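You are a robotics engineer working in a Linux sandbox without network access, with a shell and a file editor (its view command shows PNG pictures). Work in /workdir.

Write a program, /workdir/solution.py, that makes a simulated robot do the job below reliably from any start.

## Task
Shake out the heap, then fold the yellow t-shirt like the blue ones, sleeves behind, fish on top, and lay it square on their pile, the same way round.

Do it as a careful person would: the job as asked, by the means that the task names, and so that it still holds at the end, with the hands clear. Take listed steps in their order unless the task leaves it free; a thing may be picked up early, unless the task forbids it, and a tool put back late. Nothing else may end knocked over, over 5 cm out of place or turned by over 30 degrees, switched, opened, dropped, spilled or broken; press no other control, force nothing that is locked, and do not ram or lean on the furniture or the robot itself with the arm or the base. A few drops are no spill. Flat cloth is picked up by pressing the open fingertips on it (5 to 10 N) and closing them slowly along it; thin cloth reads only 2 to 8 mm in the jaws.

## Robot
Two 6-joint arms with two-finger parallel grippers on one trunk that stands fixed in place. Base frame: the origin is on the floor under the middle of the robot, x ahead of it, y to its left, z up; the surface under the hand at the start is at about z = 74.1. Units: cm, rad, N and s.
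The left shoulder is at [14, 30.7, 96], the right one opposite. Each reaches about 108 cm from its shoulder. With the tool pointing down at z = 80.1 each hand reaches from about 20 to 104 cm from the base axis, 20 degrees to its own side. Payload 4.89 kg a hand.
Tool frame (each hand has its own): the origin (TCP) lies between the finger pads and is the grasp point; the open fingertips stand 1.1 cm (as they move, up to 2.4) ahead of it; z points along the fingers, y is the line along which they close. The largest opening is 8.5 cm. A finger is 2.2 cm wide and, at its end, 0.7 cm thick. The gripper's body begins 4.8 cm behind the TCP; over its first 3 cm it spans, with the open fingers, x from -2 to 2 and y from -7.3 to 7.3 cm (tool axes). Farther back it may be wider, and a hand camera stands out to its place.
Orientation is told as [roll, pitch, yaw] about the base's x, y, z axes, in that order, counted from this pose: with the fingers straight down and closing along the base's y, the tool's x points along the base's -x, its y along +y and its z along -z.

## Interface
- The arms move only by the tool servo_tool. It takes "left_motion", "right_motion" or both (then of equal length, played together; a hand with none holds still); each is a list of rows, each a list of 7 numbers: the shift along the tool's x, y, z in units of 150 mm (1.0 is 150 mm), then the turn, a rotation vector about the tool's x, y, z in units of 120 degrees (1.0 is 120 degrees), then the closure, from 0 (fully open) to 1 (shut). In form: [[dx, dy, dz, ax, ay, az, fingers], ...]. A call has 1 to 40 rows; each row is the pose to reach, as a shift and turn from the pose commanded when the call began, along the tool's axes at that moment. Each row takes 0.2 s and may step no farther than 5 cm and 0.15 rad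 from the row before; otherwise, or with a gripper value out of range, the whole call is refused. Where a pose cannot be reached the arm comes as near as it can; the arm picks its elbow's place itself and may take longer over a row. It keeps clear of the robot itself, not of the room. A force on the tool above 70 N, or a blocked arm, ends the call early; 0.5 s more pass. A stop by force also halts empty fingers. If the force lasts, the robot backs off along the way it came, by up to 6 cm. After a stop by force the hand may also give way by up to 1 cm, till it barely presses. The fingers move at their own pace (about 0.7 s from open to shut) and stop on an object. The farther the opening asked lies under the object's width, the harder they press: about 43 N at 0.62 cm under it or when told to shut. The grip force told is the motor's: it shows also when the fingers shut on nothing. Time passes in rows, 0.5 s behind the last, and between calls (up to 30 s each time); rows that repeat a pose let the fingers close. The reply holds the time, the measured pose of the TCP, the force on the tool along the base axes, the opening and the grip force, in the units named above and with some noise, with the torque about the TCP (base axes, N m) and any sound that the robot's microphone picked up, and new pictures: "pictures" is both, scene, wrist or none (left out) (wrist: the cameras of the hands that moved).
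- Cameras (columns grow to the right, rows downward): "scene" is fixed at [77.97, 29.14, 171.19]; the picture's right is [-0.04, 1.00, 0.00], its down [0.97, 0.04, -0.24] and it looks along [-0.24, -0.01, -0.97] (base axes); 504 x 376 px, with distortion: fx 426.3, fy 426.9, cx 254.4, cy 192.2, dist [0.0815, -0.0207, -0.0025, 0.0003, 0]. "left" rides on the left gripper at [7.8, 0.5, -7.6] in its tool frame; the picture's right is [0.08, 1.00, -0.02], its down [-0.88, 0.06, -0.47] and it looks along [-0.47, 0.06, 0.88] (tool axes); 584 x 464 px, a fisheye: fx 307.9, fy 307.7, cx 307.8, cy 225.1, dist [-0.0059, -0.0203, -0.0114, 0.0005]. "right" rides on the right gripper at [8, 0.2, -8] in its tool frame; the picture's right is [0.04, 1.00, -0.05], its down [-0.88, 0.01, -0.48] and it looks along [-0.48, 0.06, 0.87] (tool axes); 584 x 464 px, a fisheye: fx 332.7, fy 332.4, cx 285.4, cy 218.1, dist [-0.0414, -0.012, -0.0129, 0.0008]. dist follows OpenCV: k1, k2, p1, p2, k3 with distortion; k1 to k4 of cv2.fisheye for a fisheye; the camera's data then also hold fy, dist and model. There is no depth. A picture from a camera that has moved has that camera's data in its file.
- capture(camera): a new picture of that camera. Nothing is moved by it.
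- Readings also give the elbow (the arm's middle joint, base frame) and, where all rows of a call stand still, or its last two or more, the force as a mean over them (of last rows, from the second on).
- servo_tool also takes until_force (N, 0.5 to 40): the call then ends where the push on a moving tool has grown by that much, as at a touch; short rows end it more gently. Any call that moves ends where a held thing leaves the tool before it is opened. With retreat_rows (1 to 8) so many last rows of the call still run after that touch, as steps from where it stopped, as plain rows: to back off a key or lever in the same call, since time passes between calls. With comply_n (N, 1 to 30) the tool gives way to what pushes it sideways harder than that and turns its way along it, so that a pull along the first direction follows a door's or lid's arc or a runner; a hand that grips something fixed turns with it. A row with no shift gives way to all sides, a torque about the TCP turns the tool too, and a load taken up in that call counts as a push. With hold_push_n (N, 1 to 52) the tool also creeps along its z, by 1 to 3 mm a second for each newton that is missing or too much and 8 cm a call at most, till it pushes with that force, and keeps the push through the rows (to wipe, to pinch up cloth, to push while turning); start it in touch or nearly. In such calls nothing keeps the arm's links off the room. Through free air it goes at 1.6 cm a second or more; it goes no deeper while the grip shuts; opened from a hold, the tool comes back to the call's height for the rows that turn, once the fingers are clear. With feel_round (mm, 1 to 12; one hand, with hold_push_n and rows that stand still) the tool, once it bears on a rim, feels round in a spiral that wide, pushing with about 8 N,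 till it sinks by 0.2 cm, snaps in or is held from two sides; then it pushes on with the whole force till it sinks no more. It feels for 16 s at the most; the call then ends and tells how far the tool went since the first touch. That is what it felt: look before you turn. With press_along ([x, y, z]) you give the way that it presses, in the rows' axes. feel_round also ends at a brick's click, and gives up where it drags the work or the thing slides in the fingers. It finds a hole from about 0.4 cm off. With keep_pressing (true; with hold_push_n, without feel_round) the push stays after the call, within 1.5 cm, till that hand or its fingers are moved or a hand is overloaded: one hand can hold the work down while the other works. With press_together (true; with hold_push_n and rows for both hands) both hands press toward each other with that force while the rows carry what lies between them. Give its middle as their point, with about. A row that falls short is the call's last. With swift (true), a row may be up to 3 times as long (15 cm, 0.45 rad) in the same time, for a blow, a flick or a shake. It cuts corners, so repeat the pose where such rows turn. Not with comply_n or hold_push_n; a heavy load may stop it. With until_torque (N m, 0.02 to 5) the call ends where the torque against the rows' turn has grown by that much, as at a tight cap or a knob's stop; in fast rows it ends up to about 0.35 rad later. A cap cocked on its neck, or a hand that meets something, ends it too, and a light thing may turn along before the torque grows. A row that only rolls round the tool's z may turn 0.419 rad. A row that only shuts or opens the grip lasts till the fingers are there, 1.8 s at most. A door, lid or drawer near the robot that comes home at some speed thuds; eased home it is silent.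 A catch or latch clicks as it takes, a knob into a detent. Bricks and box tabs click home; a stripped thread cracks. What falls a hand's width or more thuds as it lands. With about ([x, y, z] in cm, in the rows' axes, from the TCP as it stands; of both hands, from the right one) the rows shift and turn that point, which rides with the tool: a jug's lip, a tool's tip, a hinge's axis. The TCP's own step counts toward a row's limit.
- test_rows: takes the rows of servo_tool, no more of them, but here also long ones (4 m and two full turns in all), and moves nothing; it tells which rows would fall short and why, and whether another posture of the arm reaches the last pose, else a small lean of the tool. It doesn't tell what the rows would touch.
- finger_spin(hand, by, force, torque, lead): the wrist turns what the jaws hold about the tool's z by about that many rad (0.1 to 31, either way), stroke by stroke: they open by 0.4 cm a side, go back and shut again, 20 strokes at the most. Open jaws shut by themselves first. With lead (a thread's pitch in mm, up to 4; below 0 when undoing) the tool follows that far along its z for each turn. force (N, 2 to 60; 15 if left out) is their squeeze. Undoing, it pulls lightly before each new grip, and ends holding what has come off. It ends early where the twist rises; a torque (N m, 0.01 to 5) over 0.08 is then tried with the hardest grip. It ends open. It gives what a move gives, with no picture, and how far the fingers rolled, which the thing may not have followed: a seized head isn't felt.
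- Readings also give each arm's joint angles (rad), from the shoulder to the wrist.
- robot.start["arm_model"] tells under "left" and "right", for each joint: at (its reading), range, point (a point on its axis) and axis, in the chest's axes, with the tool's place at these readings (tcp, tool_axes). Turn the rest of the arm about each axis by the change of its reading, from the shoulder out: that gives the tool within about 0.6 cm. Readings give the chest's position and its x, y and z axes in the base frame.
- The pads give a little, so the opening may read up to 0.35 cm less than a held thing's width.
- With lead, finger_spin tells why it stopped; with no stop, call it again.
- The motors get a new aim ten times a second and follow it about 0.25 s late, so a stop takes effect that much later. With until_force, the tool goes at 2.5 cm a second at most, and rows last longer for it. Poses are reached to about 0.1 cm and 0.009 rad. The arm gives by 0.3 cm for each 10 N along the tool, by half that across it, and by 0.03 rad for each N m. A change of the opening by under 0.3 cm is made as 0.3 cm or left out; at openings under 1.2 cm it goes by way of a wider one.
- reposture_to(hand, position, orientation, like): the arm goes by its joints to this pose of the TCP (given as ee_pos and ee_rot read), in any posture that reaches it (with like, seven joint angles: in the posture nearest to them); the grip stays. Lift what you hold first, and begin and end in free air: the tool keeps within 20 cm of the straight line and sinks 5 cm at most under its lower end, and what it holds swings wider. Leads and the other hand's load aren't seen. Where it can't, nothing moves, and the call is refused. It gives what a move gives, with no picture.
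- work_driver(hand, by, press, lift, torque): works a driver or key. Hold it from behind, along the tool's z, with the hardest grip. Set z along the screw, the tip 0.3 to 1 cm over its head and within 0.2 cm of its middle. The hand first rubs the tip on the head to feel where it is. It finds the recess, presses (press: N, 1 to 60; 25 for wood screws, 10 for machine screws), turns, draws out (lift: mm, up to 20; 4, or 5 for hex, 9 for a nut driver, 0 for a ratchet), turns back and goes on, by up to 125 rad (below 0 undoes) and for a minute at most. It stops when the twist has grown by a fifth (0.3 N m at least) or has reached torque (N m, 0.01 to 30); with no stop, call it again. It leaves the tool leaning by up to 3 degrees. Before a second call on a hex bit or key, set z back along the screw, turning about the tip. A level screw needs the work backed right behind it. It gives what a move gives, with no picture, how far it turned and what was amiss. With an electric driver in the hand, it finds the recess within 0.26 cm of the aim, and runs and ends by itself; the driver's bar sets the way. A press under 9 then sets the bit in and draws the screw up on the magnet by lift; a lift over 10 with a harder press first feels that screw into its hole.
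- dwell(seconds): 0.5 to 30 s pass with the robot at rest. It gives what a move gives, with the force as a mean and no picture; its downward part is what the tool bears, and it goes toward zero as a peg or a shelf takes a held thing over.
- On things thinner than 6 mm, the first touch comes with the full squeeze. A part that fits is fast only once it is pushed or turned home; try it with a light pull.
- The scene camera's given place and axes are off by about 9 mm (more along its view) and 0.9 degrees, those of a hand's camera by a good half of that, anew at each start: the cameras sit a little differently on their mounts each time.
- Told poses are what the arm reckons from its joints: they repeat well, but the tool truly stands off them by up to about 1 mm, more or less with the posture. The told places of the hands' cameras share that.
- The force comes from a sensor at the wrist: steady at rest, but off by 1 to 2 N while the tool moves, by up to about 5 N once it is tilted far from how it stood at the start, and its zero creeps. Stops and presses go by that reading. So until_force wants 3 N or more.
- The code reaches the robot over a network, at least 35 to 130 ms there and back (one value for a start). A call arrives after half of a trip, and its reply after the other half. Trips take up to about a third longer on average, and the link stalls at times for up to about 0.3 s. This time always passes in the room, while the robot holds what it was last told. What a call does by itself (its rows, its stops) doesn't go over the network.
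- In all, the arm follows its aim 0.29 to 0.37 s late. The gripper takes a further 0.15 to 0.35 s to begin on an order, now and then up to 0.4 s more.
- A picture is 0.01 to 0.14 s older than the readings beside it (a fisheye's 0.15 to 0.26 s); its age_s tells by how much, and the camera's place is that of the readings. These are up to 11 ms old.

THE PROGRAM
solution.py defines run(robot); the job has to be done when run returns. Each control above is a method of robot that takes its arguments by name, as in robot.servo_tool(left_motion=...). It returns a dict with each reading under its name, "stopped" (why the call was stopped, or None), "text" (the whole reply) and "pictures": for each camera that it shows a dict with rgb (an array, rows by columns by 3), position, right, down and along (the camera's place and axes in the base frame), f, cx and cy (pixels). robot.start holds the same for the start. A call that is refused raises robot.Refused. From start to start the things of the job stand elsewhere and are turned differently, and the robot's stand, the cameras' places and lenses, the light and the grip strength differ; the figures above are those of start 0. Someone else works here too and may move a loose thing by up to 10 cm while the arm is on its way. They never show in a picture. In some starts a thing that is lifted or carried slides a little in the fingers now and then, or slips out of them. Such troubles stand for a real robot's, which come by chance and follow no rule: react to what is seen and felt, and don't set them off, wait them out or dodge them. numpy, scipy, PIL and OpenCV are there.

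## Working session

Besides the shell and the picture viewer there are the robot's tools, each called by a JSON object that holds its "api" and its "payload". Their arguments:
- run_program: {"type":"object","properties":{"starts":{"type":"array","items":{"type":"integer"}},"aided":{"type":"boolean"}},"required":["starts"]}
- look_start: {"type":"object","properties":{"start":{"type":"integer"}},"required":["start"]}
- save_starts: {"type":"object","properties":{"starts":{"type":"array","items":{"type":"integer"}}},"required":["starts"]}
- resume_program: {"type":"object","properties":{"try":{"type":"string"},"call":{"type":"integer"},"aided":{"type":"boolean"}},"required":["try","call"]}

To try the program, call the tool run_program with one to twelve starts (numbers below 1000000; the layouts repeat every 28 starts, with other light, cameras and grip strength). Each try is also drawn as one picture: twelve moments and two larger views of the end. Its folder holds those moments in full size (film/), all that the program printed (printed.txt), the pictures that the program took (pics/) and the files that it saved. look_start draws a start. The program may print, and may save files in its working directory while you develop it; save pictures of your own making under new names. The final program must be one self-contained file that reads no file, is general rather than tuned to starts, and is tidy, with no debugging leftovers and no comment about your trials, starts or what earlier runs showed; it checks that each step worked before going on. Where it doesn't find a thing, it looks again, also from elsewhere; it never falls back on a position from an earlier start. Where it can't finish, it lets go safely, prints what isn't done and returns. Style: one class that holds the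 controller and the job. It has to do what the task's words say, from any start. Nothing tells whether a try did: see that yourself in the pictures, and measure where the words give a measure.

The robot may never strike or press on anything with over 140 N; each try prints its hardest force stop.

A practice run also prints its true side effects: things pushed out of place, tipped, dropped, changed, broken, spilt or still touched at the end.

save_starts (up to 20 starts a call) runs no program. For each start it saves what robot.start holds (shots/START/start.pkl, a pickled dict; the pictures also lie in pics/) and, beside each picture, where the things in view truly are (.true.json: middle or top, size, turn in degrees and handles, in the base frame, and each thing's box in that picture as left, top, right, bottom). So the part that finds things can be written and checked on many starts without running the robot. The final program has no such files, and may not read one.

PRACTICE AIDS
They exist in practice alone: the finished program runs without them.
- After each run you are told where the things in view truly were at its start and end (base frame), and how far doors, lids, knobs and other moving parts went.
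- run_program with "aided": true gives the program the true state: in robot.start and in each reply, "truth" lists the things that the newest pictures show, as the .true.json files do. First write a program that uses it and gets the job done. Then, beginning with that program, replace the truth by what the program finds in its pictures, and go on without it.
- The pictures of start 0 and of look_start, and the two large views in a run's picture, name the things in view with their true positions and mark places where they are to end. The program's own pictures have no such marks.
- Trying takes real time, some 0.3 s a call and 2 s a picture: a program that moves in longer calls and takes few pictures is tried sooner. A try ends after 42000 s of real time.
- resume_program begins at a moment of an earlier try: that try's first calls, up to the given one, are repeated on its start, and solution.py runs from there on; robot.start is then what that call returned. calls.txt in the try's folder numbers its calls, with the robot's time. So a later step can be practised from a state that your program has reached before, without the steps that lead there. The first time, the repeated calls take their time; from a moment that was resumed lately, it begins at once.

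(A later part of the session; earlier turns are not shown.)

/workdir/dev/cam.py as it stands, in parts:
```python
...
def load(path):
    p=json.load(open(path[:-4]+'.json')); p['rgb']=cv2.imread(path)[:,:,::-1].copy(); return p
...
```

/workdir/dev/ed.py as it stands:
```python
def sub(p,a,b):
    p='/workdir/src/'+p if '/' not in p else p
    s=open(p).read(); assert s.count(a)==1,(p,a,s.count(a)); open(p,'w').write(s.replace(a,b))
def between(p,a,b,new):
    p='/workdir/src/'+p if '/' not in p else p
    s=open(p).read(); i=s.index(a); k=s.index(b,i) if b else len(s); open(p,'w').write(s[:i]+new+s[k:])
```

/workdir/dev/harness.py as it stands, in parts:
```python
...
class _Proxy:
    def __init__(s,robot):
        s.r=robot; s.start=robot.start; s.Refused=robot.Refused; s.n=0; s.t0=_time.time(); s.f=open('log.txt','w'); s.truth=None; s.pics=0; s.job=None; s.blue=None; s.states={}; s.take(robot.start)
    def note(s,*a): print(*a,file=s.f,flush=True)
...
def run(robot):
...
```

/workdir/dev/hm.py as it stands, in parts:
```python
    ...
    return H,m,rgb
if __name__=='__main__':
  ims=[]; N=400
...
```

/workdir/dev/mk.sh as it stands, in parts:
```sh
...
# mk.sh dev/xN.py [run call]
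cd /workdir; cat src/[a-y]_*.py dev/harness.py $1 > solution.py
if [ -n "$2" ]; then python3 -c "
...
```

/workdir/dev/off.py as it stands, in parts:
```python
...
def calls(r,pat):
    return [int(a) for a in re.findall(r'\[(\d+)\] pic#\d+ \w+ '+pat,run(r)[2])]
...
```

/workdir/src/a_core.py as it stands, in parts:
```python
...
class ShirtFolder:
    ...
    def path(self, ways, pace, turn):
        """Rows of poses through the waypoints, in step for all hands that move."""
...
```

{"api": "run_program", "payload": {"starts": [59,61,66,69,71,72,78,79,80,81,82,83]}}

```text
start 59: the program ran to its end; ended at 488 s after 210 calls; force stops 0; side effects: none; picture: runs/028_start59/film.png
truly, at the start (base frame, cm): yellow t-shirt middle [69.4, 39.6, 76.4], its own corners (two of the hem, then the upper outer ends) [[68.0, 45.5, 73.4], [69.7, 40.3, 73.4], [69.1, 35.5, 73.3], [62.9, 46.1, 73.3]], the middle of its top edge [70.2, 32.4, 74.3], 21% lying open; folded blue t-shirt middle [63.0, 10.6, 76.3], turned -108.0 degrees; folded blue t-shirt middle [63.9, 11.2, 74.2], turned -111.0 degrees
truly, at the end (base frame, cm): yellow t-shirt middle [62.3, 11.0, 79.0], its own corners (two of the hem, then the upper outer ends) [[69.6, 10.7, 77.6], [69.3, 6.7, 78.1], [66.9, 10.8, 79.5], [65.6, 10.0, 78.0]], the middle of its top edge [71.0, 8.4, 79.9], 28% lying open; folded blue t-shirt middle [63.0, 10.6, 76.3], turned -108.0 degrees; folded blue t-shirt middle [63.9, 11.2, 74.2], turned -111.0 degrees
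The yellow t-shirt lies folded on the pile.

start 61: the program ran to its end; ended at 806 s after 367 calls; force stops 0; side effects: none; picture: runs/028_start61/film.png
truly, at the start (base frame, cm): yellow t-shirt middle [64.8, 42.2, 77.1], its own corners (two of the hem, then the upper outer ends) [[65.0, 46.1, 73.9], [67.2, 40.7, 73.9], [67.4, 32.6, 73.8], [58.7, 45.1, 73.8]], the middle of its top edge [65.4, 38.5, 79.1], 18% lying open; folded blue t-shirt middle [60.8, 12.6, 76.9], turned -75.0 degrees; folded blue t-shirt middle [61.8, 13.6, 74.7], turned -78.0 degrees
truly, at the end (base frame, cm): yellow t-shirt middle [60.2, 12.0, 79.4], its own corners (two of the hem, then the upper outer ends) [[67.7, 15.0, 78.4], [69.0, 10.3, 78.1], [61.7, 16.9, 80.3], [63.4, 9.7, 78.9]], the middle of its top edge [71.4, 15.2, 78.1], 28% lying open; folded blue t-shirt middle [60.8, 12.6, 76.9], turned -75.0 degrees; folded blue t-shirt middle [61.8, 13.6, 74.7], turned -78.0 degrees
truly, parts that move: second window handle turns from 0 (shut) to 90 (open) degrees: 0 at the start, 0 to 0 on the way, 0 at the end
The yellow t-shirt lies folded on the pile.

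start 66: the program ran to its end; ended at 1032 s after 473 calls; force stops 0; side effects: none; picture: runs/028_start66/film.png
truly, at the start (base frame, cm): yellow t-shirt middle [77.4, 26.9, 76.2], its own corners (two of the hem, then the upper outer ends) [[81.1, 24.3, 73.2], [80.1, 29.8, 73.3], [79.2, 38.6, 74.5], [86.4, 25.4, 74.5]], the middle of its top edge [71.7, 30.1, 77.8], 17% lying open; folded blue t-shirt middle [68.3, -2.5, 76.2], turned -127.0 degrees; folded blue t-shirt middle [69.3, -2.3, 74.1], turned -130.0 degrees
truly, at the end (base frame, cm): yellow t-shirt middle [68.3, -2.6, 78.6], its own corners (two of the hem, then the upper outer ends) [[72.6, -7.3, 77.4], [71.0, -9.2, 77.8], [75.0, -1.1, 79.4], [72.7, -0.6, 78.2]], the middle of its top edge [75.7, -8.1, 79.7], 25% lying open; folded blue t-shirt middle [68.3, -2.5, 76.2], turned -127.0 degrees; folded blue t-shirt middle [69.3, -2.3, 74.1], turned -130.0 degrees
The yellow t-shirt lies folded on the pile.

start 69: the program ran to its end; ended at 337 s after 155 calls; force stops 0; side effects: none; picture: runs/028_start69/film.png
truly, at the start (base frame, cm): yellow t-shirt middle [81.2, 30.9, 76.9], its own corners (two of the hem, then the upper outer ends) [[79.8, 27.3, 73.6], [79.4, 33.1, 73.7], [81.5, 40.9, 73.6], [86.1, 26.4, 73.6]], the middle of its top edge [81.7, 34.7, 78.8], 18% lying open; folded blue t-shirt middle [67.5, -4.3, 76.6], turned -121.0 degrees; folded blue t-shirt middle [68.5, -4.0, 74.5], turned -123.0 degrees
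truly, at the end (base frame, cm): yellow t-shirt middle [67.0, -4.1, 79.1], its own corners (two of the hem, then the upper outer ends) [[76.7, -6.0, 78.1], [72.7, -9.9, 77.8], [70.6, -2.7, 80.0], [67.9, -9.2, 78.8]], the middle of its top edge [77.1, -10.0, 77.8], 28% lying open; folded blue t-shirt middle [67.5, -4.3, 76.6], turned -121.0 degrees; folded blue t-shirt middle [68.5, -4.0, 74.5], turned -123.0 degrees
The yellow t-shirt lies folded on the pile.

start 71: the program ran to its end; ended at 621 s after 262 calls; force stops 0; side effects: none; picture: runs/028_start71/film.png
truly, at the start (base frame, cm): yellow t-shirt middle [64.0, 32.8, 76.9], its own corners (two of the hem, then the upper outer ends) [[63.9, 28.9, 73.6], [61.6, 34.2, 73.7], [61.1, 42.3, 73.6], [70.2, 30.1, 73.6]], the middle of its top edge [63.2, 36.5, 78.8], 18% lying open; folded blue t-shirt middle [60.6, -2.5, 76.6], turned -94.0 degrees; folded blue t-shirt middle [61.6, -2.4, 74.5], turned -97.0 degrees
truly, at the end (base frame, cm): yellow t-shirt middle [60.4, -3.4, 79.2], its own corners (two of the hem, then the upper outer ends) [[69.6, -2.5, 78.9], [68.4, -8.8, 78.9], [62.0, 1.4, 79.0], [65.2, -6.9, 78.4]], the middle of its top edge [71.2, -4.2, 80.4], 26% lying open; folded blue t-shirt middle [60.6, -2.5, 76.6], turned -94.0 degrees; folded blue t-shirt middle [61.6, -2.4, 74.5], turned -97.0 degrees
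truly, parts that move: second window handle turns from 0 (shut) to 90 (open) degrees: 0 at the start, 0 to 0 on the way, 0 at the end
The yellow t-shirt lies folded on the pile.

start 72: the program ran to its end; ended at 740 s after 335 calls; force stops 0; side effects: none; picture: runs/028_start72/film.png
truly, at the start (base frame, cm): yellow t-shirt middle [73.2, 24.4, 77.6], its own corners (two of the hem, then the upper outer ends) [[72.5, 16.8, 74.9], [72.3, 24.2, 74.9], [69.4, 31.6, 74.9], [79.0, 22.4, 74.9]], the middle of its top edge [74.0, 32.9, 76.8], 21% lying open; folded blue t-shirt middle [71.7, -8.8, 77.9], turned -112.0 degrees; folded blue t-shirt middle [72.7, -9.1, 75.8], turned -114.0 degrees
truly, at the end (base frame, cm): yellow t-shirt middle [71.9, -8.5, 80.4], its own corners (two of the hem, then the upper outer ends) [[80.3, -10.2, 79.7], [79.2, -12.1, 79.6], [76.8, -6.7, 80.7], [72.3, -10.8, 80.1]], the middle of its top edge [82.8, -12.7, 79.1], 26% lying open; folded blue t-shirt middle [71.7, -8.8, 77.9], turned -112.0 degrees; folded blue t-shirt middle [72.7, -9.1, 75.8], turned -114.0 degrees
The yellow t-shirt lies folded on the pile.

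start 78: the program ran to its end; ended at 271 s after 120 calls; force stops 0; side effects: none; picture: runs/028_start78/film.png
truly, at the start (base frame, cm): yellow t-shirt middle [75.4, 11.9, 78.0], its own corners (two of the hem, then the upper outer ends) [[76.0, 19.9, 75.1], [73.9, 13.9, 75.1], [70.3, 6.3, 75.0], [71.3, 18.7, 76.7]], the middle of its top edge [74.8, 5.8, 76.7], 18% lying open; folded blue t-shirt middle [65.3, -12.3, 78.1], turned -108.0 degrees; folded blue t-shirt middle [66.3, -12.6, 75.9], turned -111.0 degrees
truly, at the end (base frame, cm): yellow t-shirt middle [65.4, -12.1, 80.6], its own corners (two of the hem, then the upper outer ends) [[73.8, -14.8, 79.7], [71.3, -17.0, 80.6], [70.6, -7.9, 81.2], [66.4, -15.9, 80.1]], the middle of its top edge [76.4, -15.5, 79.0], 26% lying open; folded blue t-shirt middle [65.3, -12.3, 78.1], turned -108.0 degrees; folded blue t-shirt middle [66.3, -12.6, 75.9], turned -111.0 degrees
The yellow t-shirt lies folded on the pile.

start 79: the program ran to its end; ended at 1112 s after 508 calls; force stops 0; side effects: none; picture: runs/028_start79/film.png
truly, at the start (base frame, cm): yellow t-shirt middle [71.5, 36.1, 78.1], its own corners (two of the hem, then the upper outer ends) [[72.2, 40.0, 74.8], [73.6, 34.3, 74.9], [72.9, 26.3, 74.8], [65.8, 39.8, 74.8]], the middle of its top edge [71.6, 32.4, 80.0], 18% lying open; folded blue t-shirt middle [69.5, -5.1, 77.8], turned -87.0 degrees; folded blue t-shirt middle [70.5, -4.7, 75.7], turned -90.0 degrees
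truly, at the end (base frame, cm): yellow t-shirt middle [68.9, -5.1, 80.1], its own corners (two of the hem, then the upper outer ends) [[76.7, -3.5, 79.3], [76.1, -7.9, 79.3], [72.0, -0.2, 80.7], [72.4, -7.3, 79.4]], the middle of its top edge [80.1, -5.1, 79.0], 27% lying open; folded blue t-shirt middle [69.5, -5.1, 77.8], turned -87.0 degrees; folded blue t-shirt middle [70.5, -4.7, 75.7], turned -90.0 degrees
The yellow t-shirt lies folded on the pile.

start 80: the program ran to its end; ended at 1590 s after 758 calls; force stops 0; side effects: none; picture: runs/028_start80/film.png
truly, at the start (base frame, cm): yellow t-shirt middle [69.3, 42.7, 77.8], its own corners (two of the hem, then the upper outer ends) [[67.4, 44.1, 74.4], [68.8, 38.7, 74.4], [77.0, 41.5, 77.2], [61.9, 42.0, 74.3]], the middle of its top edge [71.1, 38.2, 75.9], 16% lying open; folded blue t-shirt middle [60.7, 5.6, 77.3], turned -96.0 degrees; folded blue t-shirt middle [61.7, 5.4, 75.2], turned -98.0 degrees
truly, at the end (base frame, cm): yellow t-shirt middle [60.6, 5.6, 79.8], its own corners (two of the hem, then the upper outer ends) [[68.3, 6.4, 78.7], [67.5, 0.1, 78.8], [64.1, 8.6, 80.8], [62.9, 4.0, 78.8]], the middle of its top edge [72.6, 4.4, 78.6], 29% lying open; folded blue t-shirt middle [60.7, 5.6, 77.3], turned -96.0 degrees; folded blue t-shirt middle [61.7, 5.4, 75.2], turned -98.0 degrees
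The yellow t-shirt lies folded on the pile.

start 81: the program ran to its end; ended at 858 s after 365 calls; force stops 0; side effects: none; picture: runs/028_start81/film.png
truly, at the start (base frame, cm): yellow t-shirt middle [70.0, 29.9, 78.7], its own corners (two of the hem, then the upper outer ends) [[72.7, 25.1, 75.0], [69.4, 28.8, 75.0], [73.7, 33.0, 75.0], [78.1, 27.2, 78.8]], the middle of its top edge [66.5, 35.4, 75.2], 18% lying open; folded blue t-shirt middle [66.1, -0.8, 78.0], turned -111.0 degrees; folded blue t-shirt middle [66.9, -0.4, 75.9], turned -114.0 degrees
truly, at the end (base frame, cm): yellow t-shirt middle [69.2, 40.4, 75.2], its own corners (two of the hem, then the upper outer ends) [[94.9, 40.6, 75.2], [80.4, 15.0, 75.0], [48.0, 25.1, 75.0], [69.0, 62.8, 75.0]], the middle of its top edge [53.4, 50.7, 75.0], 95% lying open; folded blue t-shirt middle [66.1, -0.8, 78.0], turned -111.0 degrees; folded blue t-shirt middle [66.9, -0.4, 75.9], turned -114.0 degrees
truly, parts that move: second window handle turns from 0 (shut) to 90 (open) degrees: 0 at the start, 0 to 0 on the way, 0 at the end
Not done: the yellow t-shirt is not folded and stacked, as the yellow t-shirt could not be laid open.

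start 82: the program ran to its end; ended at 937 s after 415 calls; force stops 0; side effects: none; picture: runs/028_start82/film.png
truly, at the start (base frame, cm): yellow t-shirt middle [73.5, 36.1, 78.1], its own corners (two of the hem, then the upper outer ends) [[68.5, 43.0, 74.8], [71.6, 35.6, 74.8], [80.9, 33.5, 74.9], [68.4, 35.3, 74.8]], the middle of its top edge [75.4, 27.9, 75.2], 19% lying open; folded blue t-shirt middle [65.6, 11.2, 77.8], turned -79.0 degrees; folded blue t-shirt middle [66.7, 12.3, 75.7], turned -82.0 degrees
truly, at the end (base frame, cm): yellow t-shirt middle [64.6, 10.7, 80.4], its own corners (two of the hem, then the upper outer ends) [[73.7, 12.8, 79.8], [72.9, 10.1, 79.4], [65.4, 16.1, 80.4], [69.5, 10.2, 81.0]], the middle of its top edge [75.7, 12.1, 79.6], 25% lying open; folded blue t-shirt middle [65.6, 11.2, 77.8], turned -79.0 degrees; folded blue t-shirt middle [66.7, 12.3, 75.7], turned -82.0 degrees
truly, parts that move: second window handle turns from 0 (shut) to 90 (open) degrees: 0 at the start, 0 to 0 on the way, 0 at the end
The yellow t-shirt lies folded on the pile.

start 83: the program ran to its end; ended at 1104 s after 464 calls; force stops 0; side effects: none; picture: runs/028_start83/film.png
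truly, at the start (base frame, cm): yellow t-shirt middle [58.8, 43.1, 77.9], its own corners (two of the hem, then the upper outer ends) [[52.5, 42.4, 74.8], [63.7, 44.1, 74.8], [67.1, 41.3, 74.8], [60.2, 46.1, 75.4]], the middle of its top edge [66.7, 46.0, 77.4], 17% lying open; folded blue t-shirt middle [58.9, 13.4, 77.8], turned -111.0 degrees; folded blue t-shirt middle [59.6, 13.8, 75.7], turned -113.0 degrees
truly, at the end (base frame, cm): yellow t-shirt middle [58.0, 13.2, 80.2], its own corners (two of the hem, then the upper outer ends) [[64.1, 11.3, 79.0], [62.7, 7.2, 79.0], [59.2, 15.2, 80.4], [59.6, 13.5, 79.8]], the middle of its top edge [70.1, 9.7, 78.9], 27% lying open; folded blue t-shirt middle [58.9, 13.4, 77.8], turned -111.0 degrees; folded blue t-shirt middle [59.6, 13.8, 75.7], turned -113.0 degrees
truly, parts that move: second window handle turns from 0 (shut) to 90 (open) degrees: 0 at the start, 0 to 0 on the way, 0 at the end
The yellow t-shirt lies folded on the pile.
```

```bash
cd /workdir; cp solution.py dev/solution_028.py; cp -r src dev/src_028; ls runs/028_start81 runs/028_start81/pics | head -20; ls runs/028_start81/pics | wc -l; head -c 1500 runs/028_start81/calls.txt; cat runs/028_start81/pics/$(ls runs/028_start81/pics | grep json | tail -1); cat dev/off.py; cat dev/story.py
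```

```text
runs/028_start81:
calls.txt
film
film.png
pics
printed.txt
solution.py

runs/028_start81/pics:
000_left.json
000_left.png
000_right.json
000_right.png
000_scene.json
000_scene.png
002_left.json
002_left.png
003_right.json
003_right.png
012_left.json
208
1 1.9 s servo_tool
2 2.0 s capture
3 2.1 s capture
4 5.2 s servo_tool
5 8.1 s servo_tool
6 12.5 s servo_tool
7 14.2 s servo_tool
8 18.5 s servo_tool
9 18.5 s capture
10 20.7 s servo_tool
11 25.3 s servo_tool
12 27.0 s servo_tool
13 28.8 s servo_tool
14 28.8 s capture
15 32.4 s servo_tool
16 32.4 s capture
17 34.2 s servo_tool
18 34.3 s capture
19 37.8 s servo_tool
20 37.9 s capture
21 41.4 s servo_tool
22 41.5 s capture
23 43.2 s servo_tool
24 43.3 s capture
25 46.8 s servo_tool
26 46.9 s capture
27 49.6 s servo_tool
28 49.6 s capture
29 51.6 s servo_tool
30 51.6 s capture
31 53.3 s servo_tool
32 53.4 s capture
33 55.3 s servo_tool
34 57.8 s servo_tool
35 63.6 s servo_tool
36 63.7 s capture
37 65.6 s servo_tool
38 65.6 s capture
39 67.0 s servo_tool
40 67.0 s capture
41 72.9 s servo_tool
42 75.7 s servo_tool
43 80.0 s servo_tool
44 80.1 s capture
45 81.4 s servo_tool
46 81.5 s capture
47 82.8 s servo_tool
48 82.9 s capture
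49 86.1 s servo_tool
50 88.2 s servo_tool
51 91.6 s servo_tool
52 91.6 s capture
53 93.0 s servo_tool
54 93.0 s capture
55 94.3 s servo_tool
56 94.4 s capture
57 98.0 s servo_tool
58 100.3 s servo_tool
59 104.5 s servo_tool
60 104.5 s capture
61 105.9 s servo_tool
62 106.0 s capture
63 107.4 s servo_tool
64 107.5 s capture
65 111.7 s servo_tool
66 114.8 s servo_tool
67 116.9 s servo_tool
68 121.2 s servo_tool
69 123.7 s servo_tool
70 128.3 s servo_tool
71 128.4 s capture
72 131.2 s servo_tool
73 134.6 s servo_tool
74 140.5 s servo_tool
75 140.6 s capture
76{"position": [56.14, 40.31, 127.85], "right": [-0.2868, 0.9569, 0.0445], "down": [0.948, 0.2768, 0.1575], "along": [0.1384, 0.0873, -0.9866], "f": 292.3, "cx": 288.1, "cy": 236.3, "fy": 292.1, "dist": [0.0175, -0.0208, -0.0137, 0.0002], "model": "fisheye", "age_s": 0.155}# offline access to a run's job state and pictures
import sys,glob,pickle,re,json,importlib; sys.path.insert(0,'/workdir/dev'); sys.path.insert(0,'/workdir')
import numpy as np, cv2
from cam import load,save
import solution as S
_c={}
def run(r):
    r=r if r.startswith('runs') else 'runs/'+r
    if r not in _c:
        files=[f for f in sorted(glob.glob(r+'/pics/*.png')) if not f.split('/')[-1].startswith('000')]
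        _c[r]=(pickle.load(open(r+'/states.pkl','rb')),files,open(r+'/log.txt').read())
    return _c[r]
def calls(r,pat):
    return [int(a) for a in re.findall(r'\[(\d+)\] pic#\d+ \w+ '+pat,run(r)[2])]
def _at(r,n):
    st,files,_=run(r); s=st[n]; j=S.ShirtFolder.__new__(S.ShirtFolder); j.__dict__.update(s); j.reading=s['_reading']; j.note=lambda *a:None
    p=None
    if s['_pic']:
        f=files[len(files)-max(v['_pic'] or 0 for v in st.values())+s['_pic']-1]; p=load(f); h='left' if 'left' in f.split('/')[-1] else 'right'
        p=dict(p,hand=h,tool=j.axes(j.pose(h)),file=f)
    return j,p,s['_truth']
_y={}
def at(r,n):
    j,p,t=_at(r,n)
    if not hasattr(j,'yellow'):
        if r not in _y:
            J=_at(r,calls(r,'find_cloth')[0])[0]; J.yellow=dict.fromkeys(S.HANDS,S.YELLOW); P=[_at(r,c)[1] for c in calls(r,'survey')[:2]]
            _y[r]=dict(J.yellow,**{q['hand']:J.shirt_colour(q) for q in P})
        j.yellow=_y[r]
    return j,p,t
def view(j,p,mid,half,height=.7,N=600):
    st=(np.arange(N)+.5)*2*half/N; X,Y=np.meshgrid(mid[0]+half-st,mid[1]+half-st,indexing='ij')
    c,r,ok=j.project(p,np.dstack([X,Y,np.full_like(X,j.table+height)]))
    im=cv2.remap(p['rgb'],c.astype('f4'),r.astype('f4'),cv2.INTER_CUBIC); im[~ok]=0
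    px=lambda q:np.round(np.stack([(mid[1]+half-np.asarray(q)[...,1]),(mid[0]+half-np.asarray(q)[...,0])],-1)*N/2/half).astype(np.int32)
    return im,px
def tile(out,ims,n=4):
    n=min(n,len(ims)); ims=list(ims)
    while len(ims)%n: ims.append(ims[0]*0)
    save(out,np.vstack([np.hstack(ims[i:i+n]) for i in range(0,len(ims),n)]))
def fixz(j,h=3.45):
    j.mount_error=j.mount_error.copy(); j.mount_error[2]+=j.pile['height']-h; j.pile=dict(j.pile,height=h)
import sys,re,glob
for r in sorted(glob.glob(sys.argv[1]),key=lambda r:int(r.split('start')[1])):
    out=[]; n=0
    for l in open(r+'/log.txt'):
        m=re.match(r'\[(\d+)\]',l)
        if m: n=int(m[1])
        l=l.replace('np.float64','').strip()
        if l.startswith('Traceback'): out.append('EXC'); break
        if l.startswith('VARIANT'): out.append(l[8:40])
        elif l.startswith('touch'): out.append('touch %.2f'%float(l.split()[1]))
        elif l.startswith('span'): out.append('s%.0f'%float(l.split()[1]))
        elif l.startswith('LOOK'): w=l.split(); out.append(f'\n  @{n} L{w[2]} b{w[4]} t{w[6]} f{w[8]} a{w[10]}'+(' FISH' if w[12]=='True' else ''))
        elif l.startswith('STACKED'): out.append(f'\n  @{n} STACKED '+re.sub(r"(\.\d\d)\d+",r"\1",re.sub(r"array|[()']","",l[8:l.index('}')])))
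        elif l.startswith('ERR'): out.append(l)
        elif l.startswith('follow'): out.append(re.sub(r"(\.\d\d)\d+",r"\1",re.sub(r"array|[()']","",l)))
        elif "TEXT ['stops" in l: pass
        elif 'TEXT' in l or 'STOP' in l and 'touch' not in l: out.append(f'[{n}]'+l[-110:])
        elif re.match(r'\[\d+\] (put_down|draw_near)',l): out.append(f'[{n}]'+l.split()[1])
        elif re.match(r'\[\d+\] let_go<turn_in',l): out.append('turn')
    print(r,*out)
```

View /workdir/runs/028_start81/film.png

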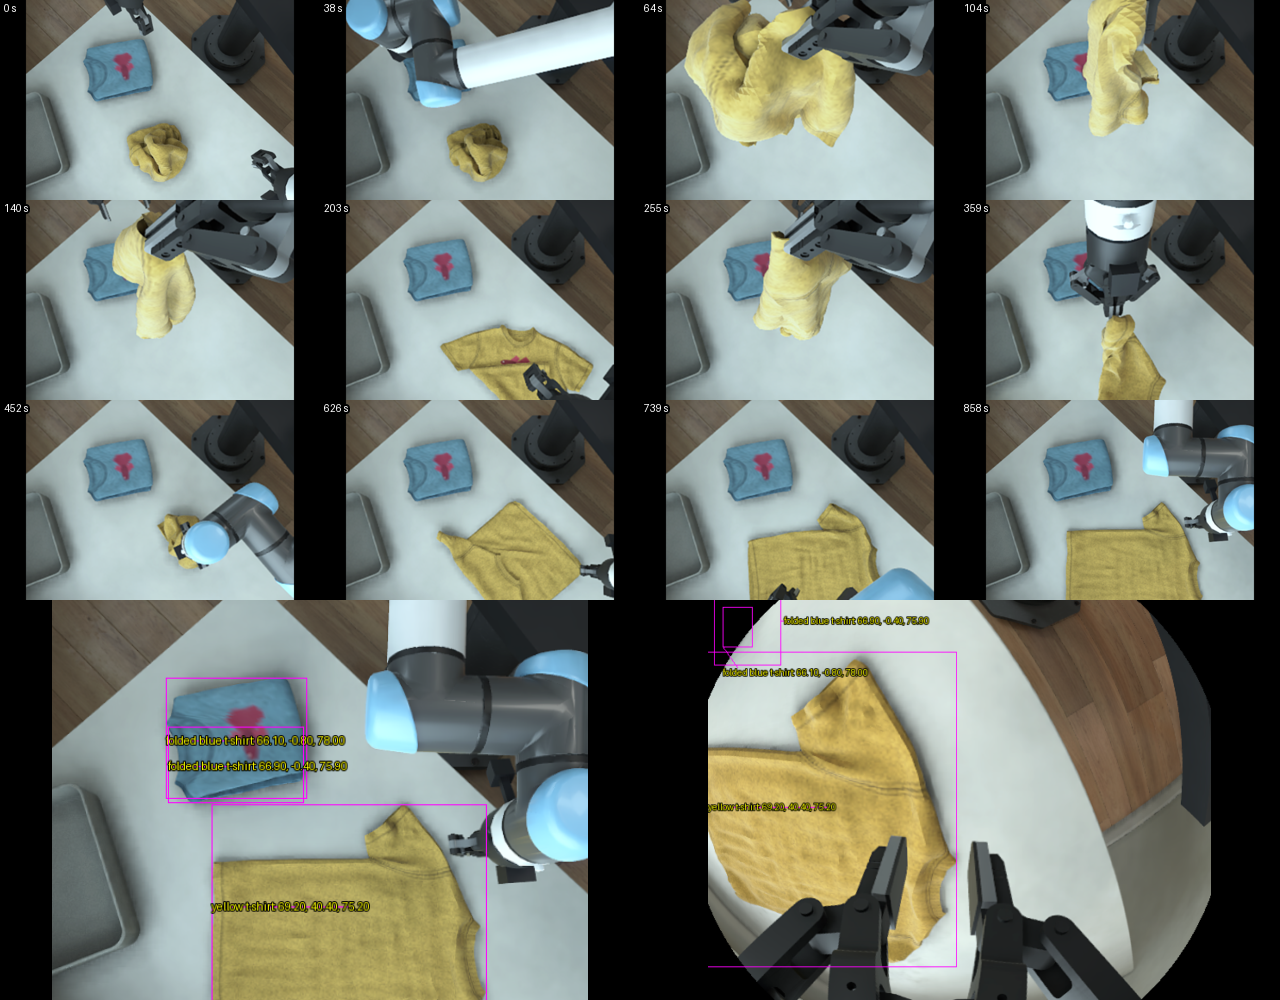

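```bash
cd /workdir && cat dev/fake.py dev/cam.py; ls runs/028_start81/pics | head -40 | tr '\n' ' '; ls runs/028_start81/film
```

```text
# kinematic stand-in: checks row limits and reach of a program offline
import sys,pickle,json; sys.path.insert(0,'/workdir/dev')
import numpy as np
from base import Arm,Rot,rpy,R0
def S_(v,h): return np.array([v[1],-v[0]])/np.hypot(*v[:2])*(1 if h=='left' else -1)
class Fake:
    class Refused(Exception): pass
    def __init__(s,n,quiet=False):
        s.start=pickle.load(open(f'/workdir/shots/{n}/start.pkl','rb')); s.things=json.load(open(f'/workdir/shots/{n}/pics/000_scene.true.json'))['things']
        s.st=dict(s.start); s.arm={h:Arm(s.start['arm_model'][h],np.array([0,0,96.])) for h in('left','right')}; s.q={h:s.arm[h].at for h in s.arm}
        s.zt=s.things[1]['centre'][2]-3.1; s.n=n; s.warn=[]
    def links(s,h):
        p,R,P,A=s.arm[h].fk(s.q[h]); c=p-24.2*R[:,2]
        o=13.8*A[1]*np.sign((P[2]-P[0])@A[1]) if 0 else 13.8*np.array([*S_(P[2]-P[0],h),0]); B=np.array([*P[0][:2],96.]); seg=[(B,B+1.15*o,6.5),(B+o,P[2]+o,5.5),(P[2],P[2]+1.15*o,6.5),(P[2],P[3],4.5),(P[3],P[4],5),(P[4],c,5),(c,p-9*R[:,2],4.5),(p-9*R[:,2],p,2),(p+R@[9,0,-9],p+R@[9,0,-9.1],3),(p+R@[-9,0,-16],p+R@[-9,0,-16.1],3),(p+R@[0,5,-6],p+R@[0,-5,-6],2)]
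        return np.array([[*(a+f*(b-a)),r] for a,b,r in seg for f in np.linspace(0,1,8)])
    def servo_tool(s,left_motion=None,right_motion=None,swift=False,until_force=None,**k):
        import traceback
        who='<'.join([f.name for f in traceback.extract_stack()[::-1] if f.name not in('servo_tool','call','move','carry','look_from')][:2])
        s.st=dict(s.st,stopped=None,text=''); M={h:m for h,m in(('left',left_motion),('right',right_motion)) if m}
        S={h:(np.array(s.st[h+'_ee_pos']),rpy(*s.st[h+'_ee_rot'])) for h in M}; prev=dict(S); f=3 if swift else 1; W={}
        n=len(next(iter(M.values()))); assert n<=40 and all(len(m)==n for m in M.values())
        for i in range(n):
            for h,m in M.items():
                r=np.array(m[i]); p=S[h][0]+S[h][1]@r[:3]*15; R=S[h][1]@Rot.from_rotvec(r[3:6]*np.radians(120)).as_matrix()
                if np.linalg.norm(p-prev[h][0])>5*f or Rot.from_matrix(prev[h][1].T@R).magnitude()>.15*f or not 0<=r[6]<=1: raise s.Refused(f'{who} {h} row {i}')
                prev[h]=(p,R); q,e=s.arm[h].ik(p,R,s.q[h])
                if e>.3: W[h+' short']=max(W.get(h+' short',0),round(e,1))
                if np.abs(q-s.q[h]).max()>.45*(1.5 if swift else 1): W[h+' jump']=max(W.get(h+' jump',0),round(np.abs(q-s.q[h]).max(),2))
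                if abs(np.sin(q[4]))<.2: W[h+' sing']=round(q[4],2)
                if q[2]>2.7: W[h+' tight']=round(q[2],2)
                s.q[h]=q; s.st[h+'_ee_pos']=list(p); s.st[h+'_ee_rot']=list(Rot.from_matrix(R@R0).as_euler('xyz')); s.st[h+'_finger_gap']=max(.2,8.5*(1-r[6]))
                if until_force and p[2]<s.zt+2.3: s.st['stopped']='touch'; return s.st
            a,b=s.links('left'),s.links('right'); d=(np.linalg.norm(a[:,None,:3]-b[None,:,:3],axis=2)-a[:,None,3]-b[None,:,3]); e=d[:24].min(); d=d[24:].min()
            if e<6: W['shoulder']=min(W.get('shoulder',9),round(e,1))
            if d<2: W['near']=min(W.get('near',9),round(d,1))
        s.st['time']=round(s.st['time']+n*.2+.6,1)
        if W: s.warn.append((who,{k:float(v) for k,v in W.items()}))
        return s.st
    def capture(s,camera): return dict(pictures={camera:s.start['pictures'][camera]})
def setup(mod,n):
    f=Fake(n); j=mod.ShirtFolder(f); j.note=lambda *a:None; j.table=f.zt
    o,a=pickle.load(open('/workdir/dev/edges.pkl','rb'))[n]; j.origin=o; j.ahead=mod.heading(a); j.side=mod.left_of(j.ahead)
    t=f.things[1]; j.pile=dict(centre=np.array(t['centre'][:2]),fish=np.array(t['centre'][:2]),along=mod.heading(np.radians(t['yaw']+90)),height=4.2,length=22.2,width=18.5)
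    j.white={h:np.full(3,200.) for h in mod.HANDS}
    return f,j
import numpy as np, cv2, json, pickle
def project(p, P):
    P=np.asarray(P,float)
    d=P-np.asarray(p['position'])
    x=d@np.asarray(p['right']); y=d@np.asarray(p['down']); z=d@np.asarray(p['along'])
    k=np.asarray(p['dist'])
    if p['model']=='fisheye':
        r=np.hypot(x,y)+1e-9; t=np.arctan2(r,z); t2=t*t
        s=t*(1+t2*(k[0]+t2*(k[1]+t2*(k[2]+t2*k[3]))))/r
        a,b=x*s,y*s; ok=t<1.05
    else:
        ok=z>1; z=np.maximum(z,1); x=x/z;y=y/z; r2=x*x+y*y; ok=ok&(r2<1)
        g=1+r2*(k[0]+r2*(k[1]+r2*k[4]))
        a=x*g+2*k[2]*x*y+k[3]*(r2+2*x*x); b=y*g+k[2]*(r2+2*y*y)+2*k[3]*x*y
    u=p['f']*a+p['cx']; v=p['fy']*b+p['cy']
    h,w=p['rgb'].shape[:2]
    return u,v,ok&(u>=0)&(u<=w-1)&(v>=0)&(v<=h-1)
def ortho(p,z,x0=20,x1=130,y0=-50,y1=120,res=0.2):
    xs=np.arange(x1,x0,-res); ys=np.arange(y1,y0,-res)
    X,Y=np.meshgrid(xs,ys,indexing='ij')
    u,v,ok=project(p,np.stack([X,Y,np.full_like(X,z)],-1))
    im=cv2.remap(p['rgb'],u.astype('f4'),v.astype('f4'),cv2.INTER_CUBIC)
    im[~ok]=0
    return im,ok
def grid(im,x0=20,x1=130,y0=-50,y1=120,res=0.2,step=10):
    im=im.copy()
    for x in range(int(np.ceil(x0/step))*step,int(x1)+1,step):
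        r=int((x1-x)/res); cv2.putText(im,str(x),(0,r+4),0,.4,(255,0,0),1)
        for y in range(int(np.ceil(y0/step))*step,int(y1)+1,step):
            c=int((y1-y)/res); cv2.circle(im,(c,r),1,(255,0,0),-1)
            cv2.putText(im,str(y),(c-8,10),0,.4,(255,0,0),1)
    return im
def load(path):
    p=json.load(open(path[:-4]+'.json')); p['rgb']=cv2.imread(path)[:,:,::-1].copy(); return p
def save(path,im): cv2.imwrite(path,im[:,:,::-1] if im.ndim==3 else im)
000_left.json 000_left.png 000_right.json 000_right.png 000_scene.json 000_scene.png 002_left.json 002_left.png 003_right.json 003_right.png 012_left.json 012_left.png 018_left.json 018_left.png 021_left.json 021_left.png 023_left.json 023_left.png 026_left.json 026_left.png 028_left.json 028_left.png 031_left.json 031_left.png 033_left.json 033_left.png 036_left.json 036_left.png 038_left.json 038_left.png 040_left.json 040_left.png 046_right.json 046_right.png 048_right.json 048_right.png 050_right.json 050_right.png 056_left.json 056_left.png 00_0s.png
01_38s.png
02_64s.png
03_104s.png
04_140s.png
05_203s.png
06_255s.png
07_359s.png
08_452s.png
09_626s.png
10_739s.png
11_858s.png
```

{"api": "save_starts", "payload": {"starts": [59,61,66,69,71,72,78,79,80,81,82,83]}}

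```text
shots/59: start.pkl, pics/000_scene.true.json, pics/000_right.true.json, pics/000_left.true.json
shots/61: start.pkl, pics/000_scene.true.json, pics/000_right.true.json, pics/000_left.true.json
shots/66: start.pkl, pics/000_scene.true.json, pics/000_right.true.json, pics/000_left.true.json
shots/69: start.pkl, pics/000_scene.true.json, pics/000_right.true.json, pics/000_left.true.json
shots/71: start.pkl, pics/000_scene.true.json, pics/000_right.true.json, pics/000_left.true.json
shots/72: start.pkl, pics/000_scene.true.json, pics/000_right.true.json, pics/000_left.true.json
shots/78: start.pkl, pics/000_scene.true.json, pics/000_right.true.json, pics/000_left.true.json
shots/79: start.pkl, pics/000_scene.true.json, pics/000_right.true.json, pics/000_left.true.json
shots/80: start.pkl, pics/000_scene.true.json, pics/000_right.true.json, pics/000_left.true.json
shots/81: start.pkl, pics/000_scene.true.json, pics/000_right.true.json, pics/000_left.true.json
shots/82: start.pkl, pics/000_scene.true.json, pics/000_right.true.json, pics/000_left.true.json
shots/83: start.pkl, pics/000_scene.true.json, pics/000_right.true.json, pics/000_left.true.json
```

```bash
cd /workdir && grep -h -A1 "touch<" runs/020_start50/log.txt | cut -c1-150; grep -h "^touch" runs/020*/log.txt | tr '\n' ' '; cat > dev/replay.py <<'EOF'
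# replay.py RUN SRC : rebuilds log.txt and states.pkl of an unaided try from its pictures (gaps inferred by backtracking)
import sys,os,glob,pickle,json,re; sys.path.insert(0,'/workdir/dev')
os.environ['OMP_NUM_THREADS']=os.environ['OPENBLAS_NUM_THREADS']='1'
import numpy as np,cv2; cv2.setNumThreads(0)
from cam import load
from scipy.spatial.transform import Rotation as Rot
r='/workdir/runs/'+sys.argv[1]; n=r.split('start')[1]
src=''.join(open(f).read() for f in sorted(glob.glob('/workdir/'+sys.argv[2]+'/[a-y]_*.py')))+open('/workdir/dev/harness.py').read()
src+='\n_CAP=1e9\nclass Dev(ShirtFolder):\n    def dev(s): s.run()\n'
R0=np.diag([-1.,1,-1]); H=('left','right')
class Fake:
    class Refused(Exception): pass
    def __init__(s):
        s.start=pickle.load(open(f'/workdir/shots/{n}/start.pkl','rb')); T=json.load(open(f'/workdir/shots/{n}/pics/000_scene.true.json'))['things']
        s.blue=[t for t in T if 'blue' in t['name']]; s.start['truth']=s.blue; s.st=dict(s.start)
        s.calls=[(float(l.split()[1]),l.split()[3]) for l in open(r+'/calls.txt')]; s.i=0
        F=[f for f in sorted(glob.glob(r+'/pics/*.png'),key=lambda f:int(f.split('/')[-1].split('_')[0])) if not f.split('/')[-1].startswith('000')]
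        s.pic=dict(zip([i for i,c in enumerate(s.calls) if c[1]=='capture'],F)); s.open=[]; s.empty=set(); s.touches=0
        s.off={h:s.R(h).T@(np.array(s.start['pictures'][h]['position'])-s.st[h+'_ee_pos']) for h in H}
        s.table=json.load(open(F[2][:-3]+'json'))['position'][2]; s.cl=dict.fromkeys(H,0)
        Rv=Rot.from_rotvec([0,.2,0]).as_matrix()@R0; s.table-=36+(Rv@s.off['left'])[2]
        z=min(t['centre'][2] for t in s.blue)-1.0
        if abs(z-s.table)>.4: s.table=z
    def R(s,h): return Rot.from_euler('xyz',s.st[h+'_ee_rot']).as_matrix()@R0
    def bad(s,why):
        if s.open: os._exit(1)
        raise TimeoutError(f'lost at {s.i}: {why}')
    def step(s,kind):
        if s.i>=len(s.calls) or s.calls[s.i][1]!=kind: s.bad('kind')
        while s.open and s.open[0][0]<s.i-9: os.write(s.open.pop(0)[1],b'k')
        s.i+=1
    def choose(s,opts):
        for o in opts[:-1]:
            a,b=os.pipe()
            if os.fork()==0: os.close(a); s.open.append((s.i,b)); return o
            os.close(b); k=os.read(a,1); os.close(a)
            if k: os._exit(0)
        return opts[-1]
    def servo_tool(s,until_force=None,swift=False,**M):
        s.step('servo_tool'); s.st=dict(s.st,stopped=None,text='',time=s.calls[s.i-1][0]); dt=s.calls[s.i-1][0]-(s.calls[s.i-2][0] if s.i>1 else 0); shut=[]
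        for k,m in M.items():
            h=k[:-7]; x=np.array(m[-1]); R=s.R(h); p=s.st[h+'_ee_pos']+R@x[:3]*15; R=R@Rot.from_rotvec(x[3:6]*np.radians(120)).as_matrix()
            if until_force: p[2]=s.table+2.24+3.8*s.touches; s.touches+=1; s.st['stopped']='touch'
            elif dt<len(m)*.2+.2 or dt>len(m)*.3+5: s.bad('time')
            if x[6]<1: s.empty.discard(h)
            s.cl[h]=x[6]; s.st[h+'_ee_pos']=list(p); s.st[h+'_ee_rot']=list(Rot.from_matrix(R@R0).as_euler('xyz'))
        shut=[h for h in H if s.cl[h]==1 and h not in s.empty]
        if shut: s.empty|=set(s.choose([()]+[(h,) for h in shut]+[tuple(shut)]*(len(shut)-1)))
        for h in H: s.st[h+'_finger_gap']=0.0 if h in s.empty else max(.2,8.5*(1-s.cl[h]))
        return s.st
    def capture(s,camera):
        s.step('capture'); f=s.pic[s.i-1]
        if camera not in f.split('/')[-1]: s.bad('camera')
        p=load(f); d=np.linalg.norm(p['position']-(s.st[camera+'_ee_pos']+s.R(camera)@s.off[camera]))
        if d>2.5: s.bad(f'place {d}')
        return dict(pictures={camera:p})
_st=Fake.servo_tool
def servo(s,until_force=None,swift=False,**M):
    dt=s.calls[min(s.i,len(s.calls)-1)][0]-(s.calls[s.i-1][0] if s.i else 0); k=len(next(iter(M.values())))
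    if not until_force and dt<k*.2+.2 and any(s.cl[q[:-7]]==1 or m[-1][6]==1 for q,m in M.items()):   # ended early: slip
        k=max(1,int((dt-.8)/.2)); before=set(s.empty); _st(s,**{q:m[:k] for q,m in M.items()})
        if s.empty==before: s.bad('short')
        s.st['stopped']='slip'; return s.st
    return _st(s,until_force,swift,**M)
Fake.servo_tool=servo
import io; G={'__name__':'x'}; exec(src.replace("open('log.txt','w')","_LOG"),G); G['_LOG']=io.StringIO(); os.chdir(r)
f=Fake(); G['print']=lambda *a:None; G['run'](f)
if f.i<len(f.calls) and f.open: os._exit(1)
open('log.txt','w').write(G['_LOG'].getvalue()); print(sys.argv[1],f.i,'of',len(f.calls),G['_LOG'].getvalue()[-60:].strip() if f.i<len(f.calls) else '',flush=True)
for _,b in f.open: os.write(b,b'k')
EOF
time python3 dev/replay.py 028_start81 dev/src_028 | cat; python3 dev/story.py runs/028_start81
```

```text
[5] touch<survey rows=10 t=8.0 real=8 | l [69.4, 39.0, 79.5] Fz 0.0 gap 4.28 
[6] touch<survey rows=40 t=12.7 real=11 | l [69.4, 39.0, 77.1] Fz 1.1 gap 4.31 STOP stopped in row 20 (left hand): the force on the tool changed by as
[7] touch<survey rows=5 t=14.5 real=12 | l [69.4, 39.0, 97.0] Fz -0.5 gap 4.28 
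yellow {'left': array([ 0.22313279,  0.552323  , -0.21368943], dtype=float32), 'right': array([ 0.16301134,  0.5499351 , -0.05892581], dtype=float32)}
--
[10] touch<survey rows=7 t=20.8 real=18 | l [64.7, -12.7, 83.4] Fz 0.2 gap 4.19 
[11] touch<survey rows=40 t=25.5 real=23 | l [64.7, -12.7, 81.0] Fz 2.1 gap 4.19 STOP stopped in row 20 (left hand): the force on the tool changed by 
[12] touch<survey rows=5 t=27.3 real=25 | l [64.7, -12.8, 100.9] Fz -0.5 gap 4.19 
touch 4.218253561502507
touch 4.150601655942438 touch 4.204854404938658 touch 4.270601655942443 touch 4.198010168662137 touch 4.212330005606276 touch 4.2250000000000085 touch 4.244717279540808 touch 4.125 touch 4.156281818998295 touch 4.2450000000000045 touch 4.218253561502507 touch 4.215000000000003 Traceback (most recent call last):
  File "<string>", line 1188, in run
  File "<string>", line 1194, in dev
  File "<string>", line 1140, in run
  File "<string>", line 308, in survey
  File "<string>", line 200, in move
  File "<string>", line 1175, in call
  File "<string>", line 1159, in note
TypeError: <lambda>() got an unexpected keyword argument 'file'

During handling of the above exception, another exception occurred:

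Traceback (most recent call last):
  File "/workdir/dev/replay.py", line 67, in <module>
    f=Fake(); G['print']=lambda *a:None; G['run'](f)
                                         ~~~~~~~~^^^
  File "<string>", line 1189, in run
  File "<string>", line 1159, in note
TypeError: <lambda>() got an unexpected keyword argument 'file'

real	0m1.021s
user	0m0.561s
sys	0m0.147s
Traceback (most recent call last):
  File "/workdir/dev/story.py", line 4, in <module>
    for l in open(r+'/log.txt'):
             ~~~~^^^^^^^^^^^^^^
FileNotFoundError: [Errno 2] No such file or directory: 'runs/028_start81/log.txt'
```

```bash
cd /workdir && sed -i "s/ G\['print'\]=lambda \*a:None;//" dev/replay.py && sed -i "s/l\[8:l.index('}')\]/l[8:].split('{')[0]/" dev/story.py && sed -i "s#sorted(glob.glob(r+'/pics/\*.png')) if#sorted(glob.glob(r+'/pics/*.png'),key=lambda f:int(f.split('/')[-1].split('_')[0])) if#" dev/off.py; time python3 dev/replay.py 028_start81 dev/src_028 | cat; python3 dev/story.py runs/028_start81
```

```text
real	0m10.816s
user	0m1.693s
sys	0m0.238s
Traceback (most recent call last):
  File "/workdir/dev/story.py", line 4, in <module>
    for l in open(r+'/log.txt'):
             ~~~~^^^^^^^^^^^^^^
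FileNotFoundError: [Errno 2] No such file or directory: 'runs/028_start81/log.txt'
```

```bash
cd /workdir && python3 - <<'EOF'
import sys; sys.path.insert(0,'dev')
from ed import *
sub('dev/replay.py','''        if s.open: os._exit(1)
''','''        best=int(open('far.txt').readline().split()[0]) if os.path.exists('far.txt') else -1
        if s.i>best: open('far.txt','w').write(f'{s.i} {why}\\n'+G['_LOG'].getvalue())
        if s.open: os._exit(1)
''')
sub('dev/replay.py',"f=Fake();","os.system('rm -f far.txt'); f=Fake();")
sub('dev/replay.py',"        while s.open and s.open[0][0]<s.i-9: os.write(s.open.pop(0)[1],b'k')","""        while s.open and s.open[0][0]<s.i-12:
            try: os.write(s.open.pop(0)[1],b'k')
            except OSError: pass""")
sub('dev/replay.py',"for _,b in f.open: os.write(b,b'k')","""for _,b in f.open:
    try: os.write(b,b'k')
    except OSError: pass""")
EOF
time python3 dev/replay.py 028_start81 dev/src_028 | cat; head -1 runs/028_start81/far.txt; tail -20 runs/028_start81/far.txt | cut -c1-200
```

```text
179 time
[169] lay_by_shoulders<spread_out rows=14 t=355.8 real=9 | l [80.0, 50.0, 123.4] Fz 0.0 gap 0.2 | r [65.6, 24.0, 123.1] Fz 0.0 gap 0.2 
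    TEXT ['']
[170] shake<lay_by_shoulders rows=6 t=358.7 real=9 | l [80.0, 50.0, 123.4] Fz 0.0 gap 0.2 | r [65.6, 24.0, 123.1] Fz 0.0 gap 0.2 
    TEXT ['']
[171] lay_by_shoulders<spread_out rows=21 t=364.5 real=9 | l [62.4, 59.6, 78.3] Fz 0.0 gap 0.2 | r [48.7, 34.5, 78.3] Fz 0.0 gap 0.2 
    TEXT ['']
[172] let_go<lay_by_shoulders rows=9 t=367.1 real=9 | l [59.3, 61.3, 90.3] Fz 0.0 gap 2.99965 | r [45.6, 36.2, 90.3] Fz 0.0 gap 2.99965 
    TEXT ['']
[173] find_cloth<spread_out rows=22 t=372.2 real=9 | l [72.1, 40.2, 118.9] Fz 0.0 gap 8.5 | r [48.0, -50.0, 106.9] Fz 0.0 gap 8.5 
    TEXT ['']
[174] pic#55 left find_cloth<spread_out None
LOOK 7 1 body 1.09 top 0.57 flaw 7.4 area 1212 fish False
[175] pinch<take_edge rows=11 t=377.4 real=9 | l [70.3, 65.1, 85.3] Fz 0.0 gap 4.0001 
    TEXT ['']
[176] pinch<take_edge rows=13 t=380.8 real=9 | l [69.5, 63.3, 78.9] Fz 0.0 gap 0.2 
    TEXT ['']
[177] hang_by_two_ends<shake_out rows=26 t=384.6 real=9 | l [68.0, 54.8, 110.8] Fz 0.0 gap 0.0 | r [57.7, 0.5, 109.9] Fz 0.0 gap 8.5 STOP slip
    TEXT ['']
[178] set_jaws<put_down rows=1 t=386.9 real=9 | l [68.0, 54.8, 110.8] Fz 0.0 gap 5.1 
    TEXT ['']
real	0m10.147s
user	0m1.758s
sys	0m0.207s
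```

```bash
cd /workdir && python3 - <<'EOF'
import sys; sys.path.insert(0,'dev')
from ed import *
sub('dev/replay.py',"elif dt<len(m)*.2+.2 or dt>len(m)*.3+5: s.bad('time')","elif s.i>getattr(s,'slip',0)+5 and (dt<len(m)*.2-.1 or dt>len(m)*.3+6): s.bad('time')")
sub('dev/replay.py',"s.st['stopped']='slip';","s.st['stopped']='slip'; s.slip=s.i;")
sub('dev/replay.py',"and dt<k*.2+.2 and","and s.i>getattr(s,'slip',0)+5 and dt<k*.2+.1 and")
sub('dev/replay.py',"text=''","text='time'")
EOF
for r in runs/028_*; do python3 dev/replay.py ${r#runs/} dev/src_028 | tail -1; [ -f $r/log.txt ] || { echo $r; head -1 $r/far.txt; }; done;  python3 dev/story.py 'runs/028_start81'
```

```text
runs/028_start59
117 short
028_start61 367 of 367 
runs/028_start66
473 kind
028_start69 155 of 155 
028_start71 262 of 262 
028_start72 335 of 335 
028_start78 120 of 120 
runs/028_start79
150 place 2.8498828445131377
runs/028_start80
529 kind
runs/028_start81
180 kind
runs/028_start82
159 time
runs/028_start83
159 kindTraceback (most recent call last):
  File "/workdir/dev/story.py", line 4, in <module>
    for l in open(r+'/log.txt'):
             ~~~~^^^^^^^^^^^^^^
FileNotFoundError: [Errno 2] No such file or directory: 'runs/028_start81/log.txt'
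```

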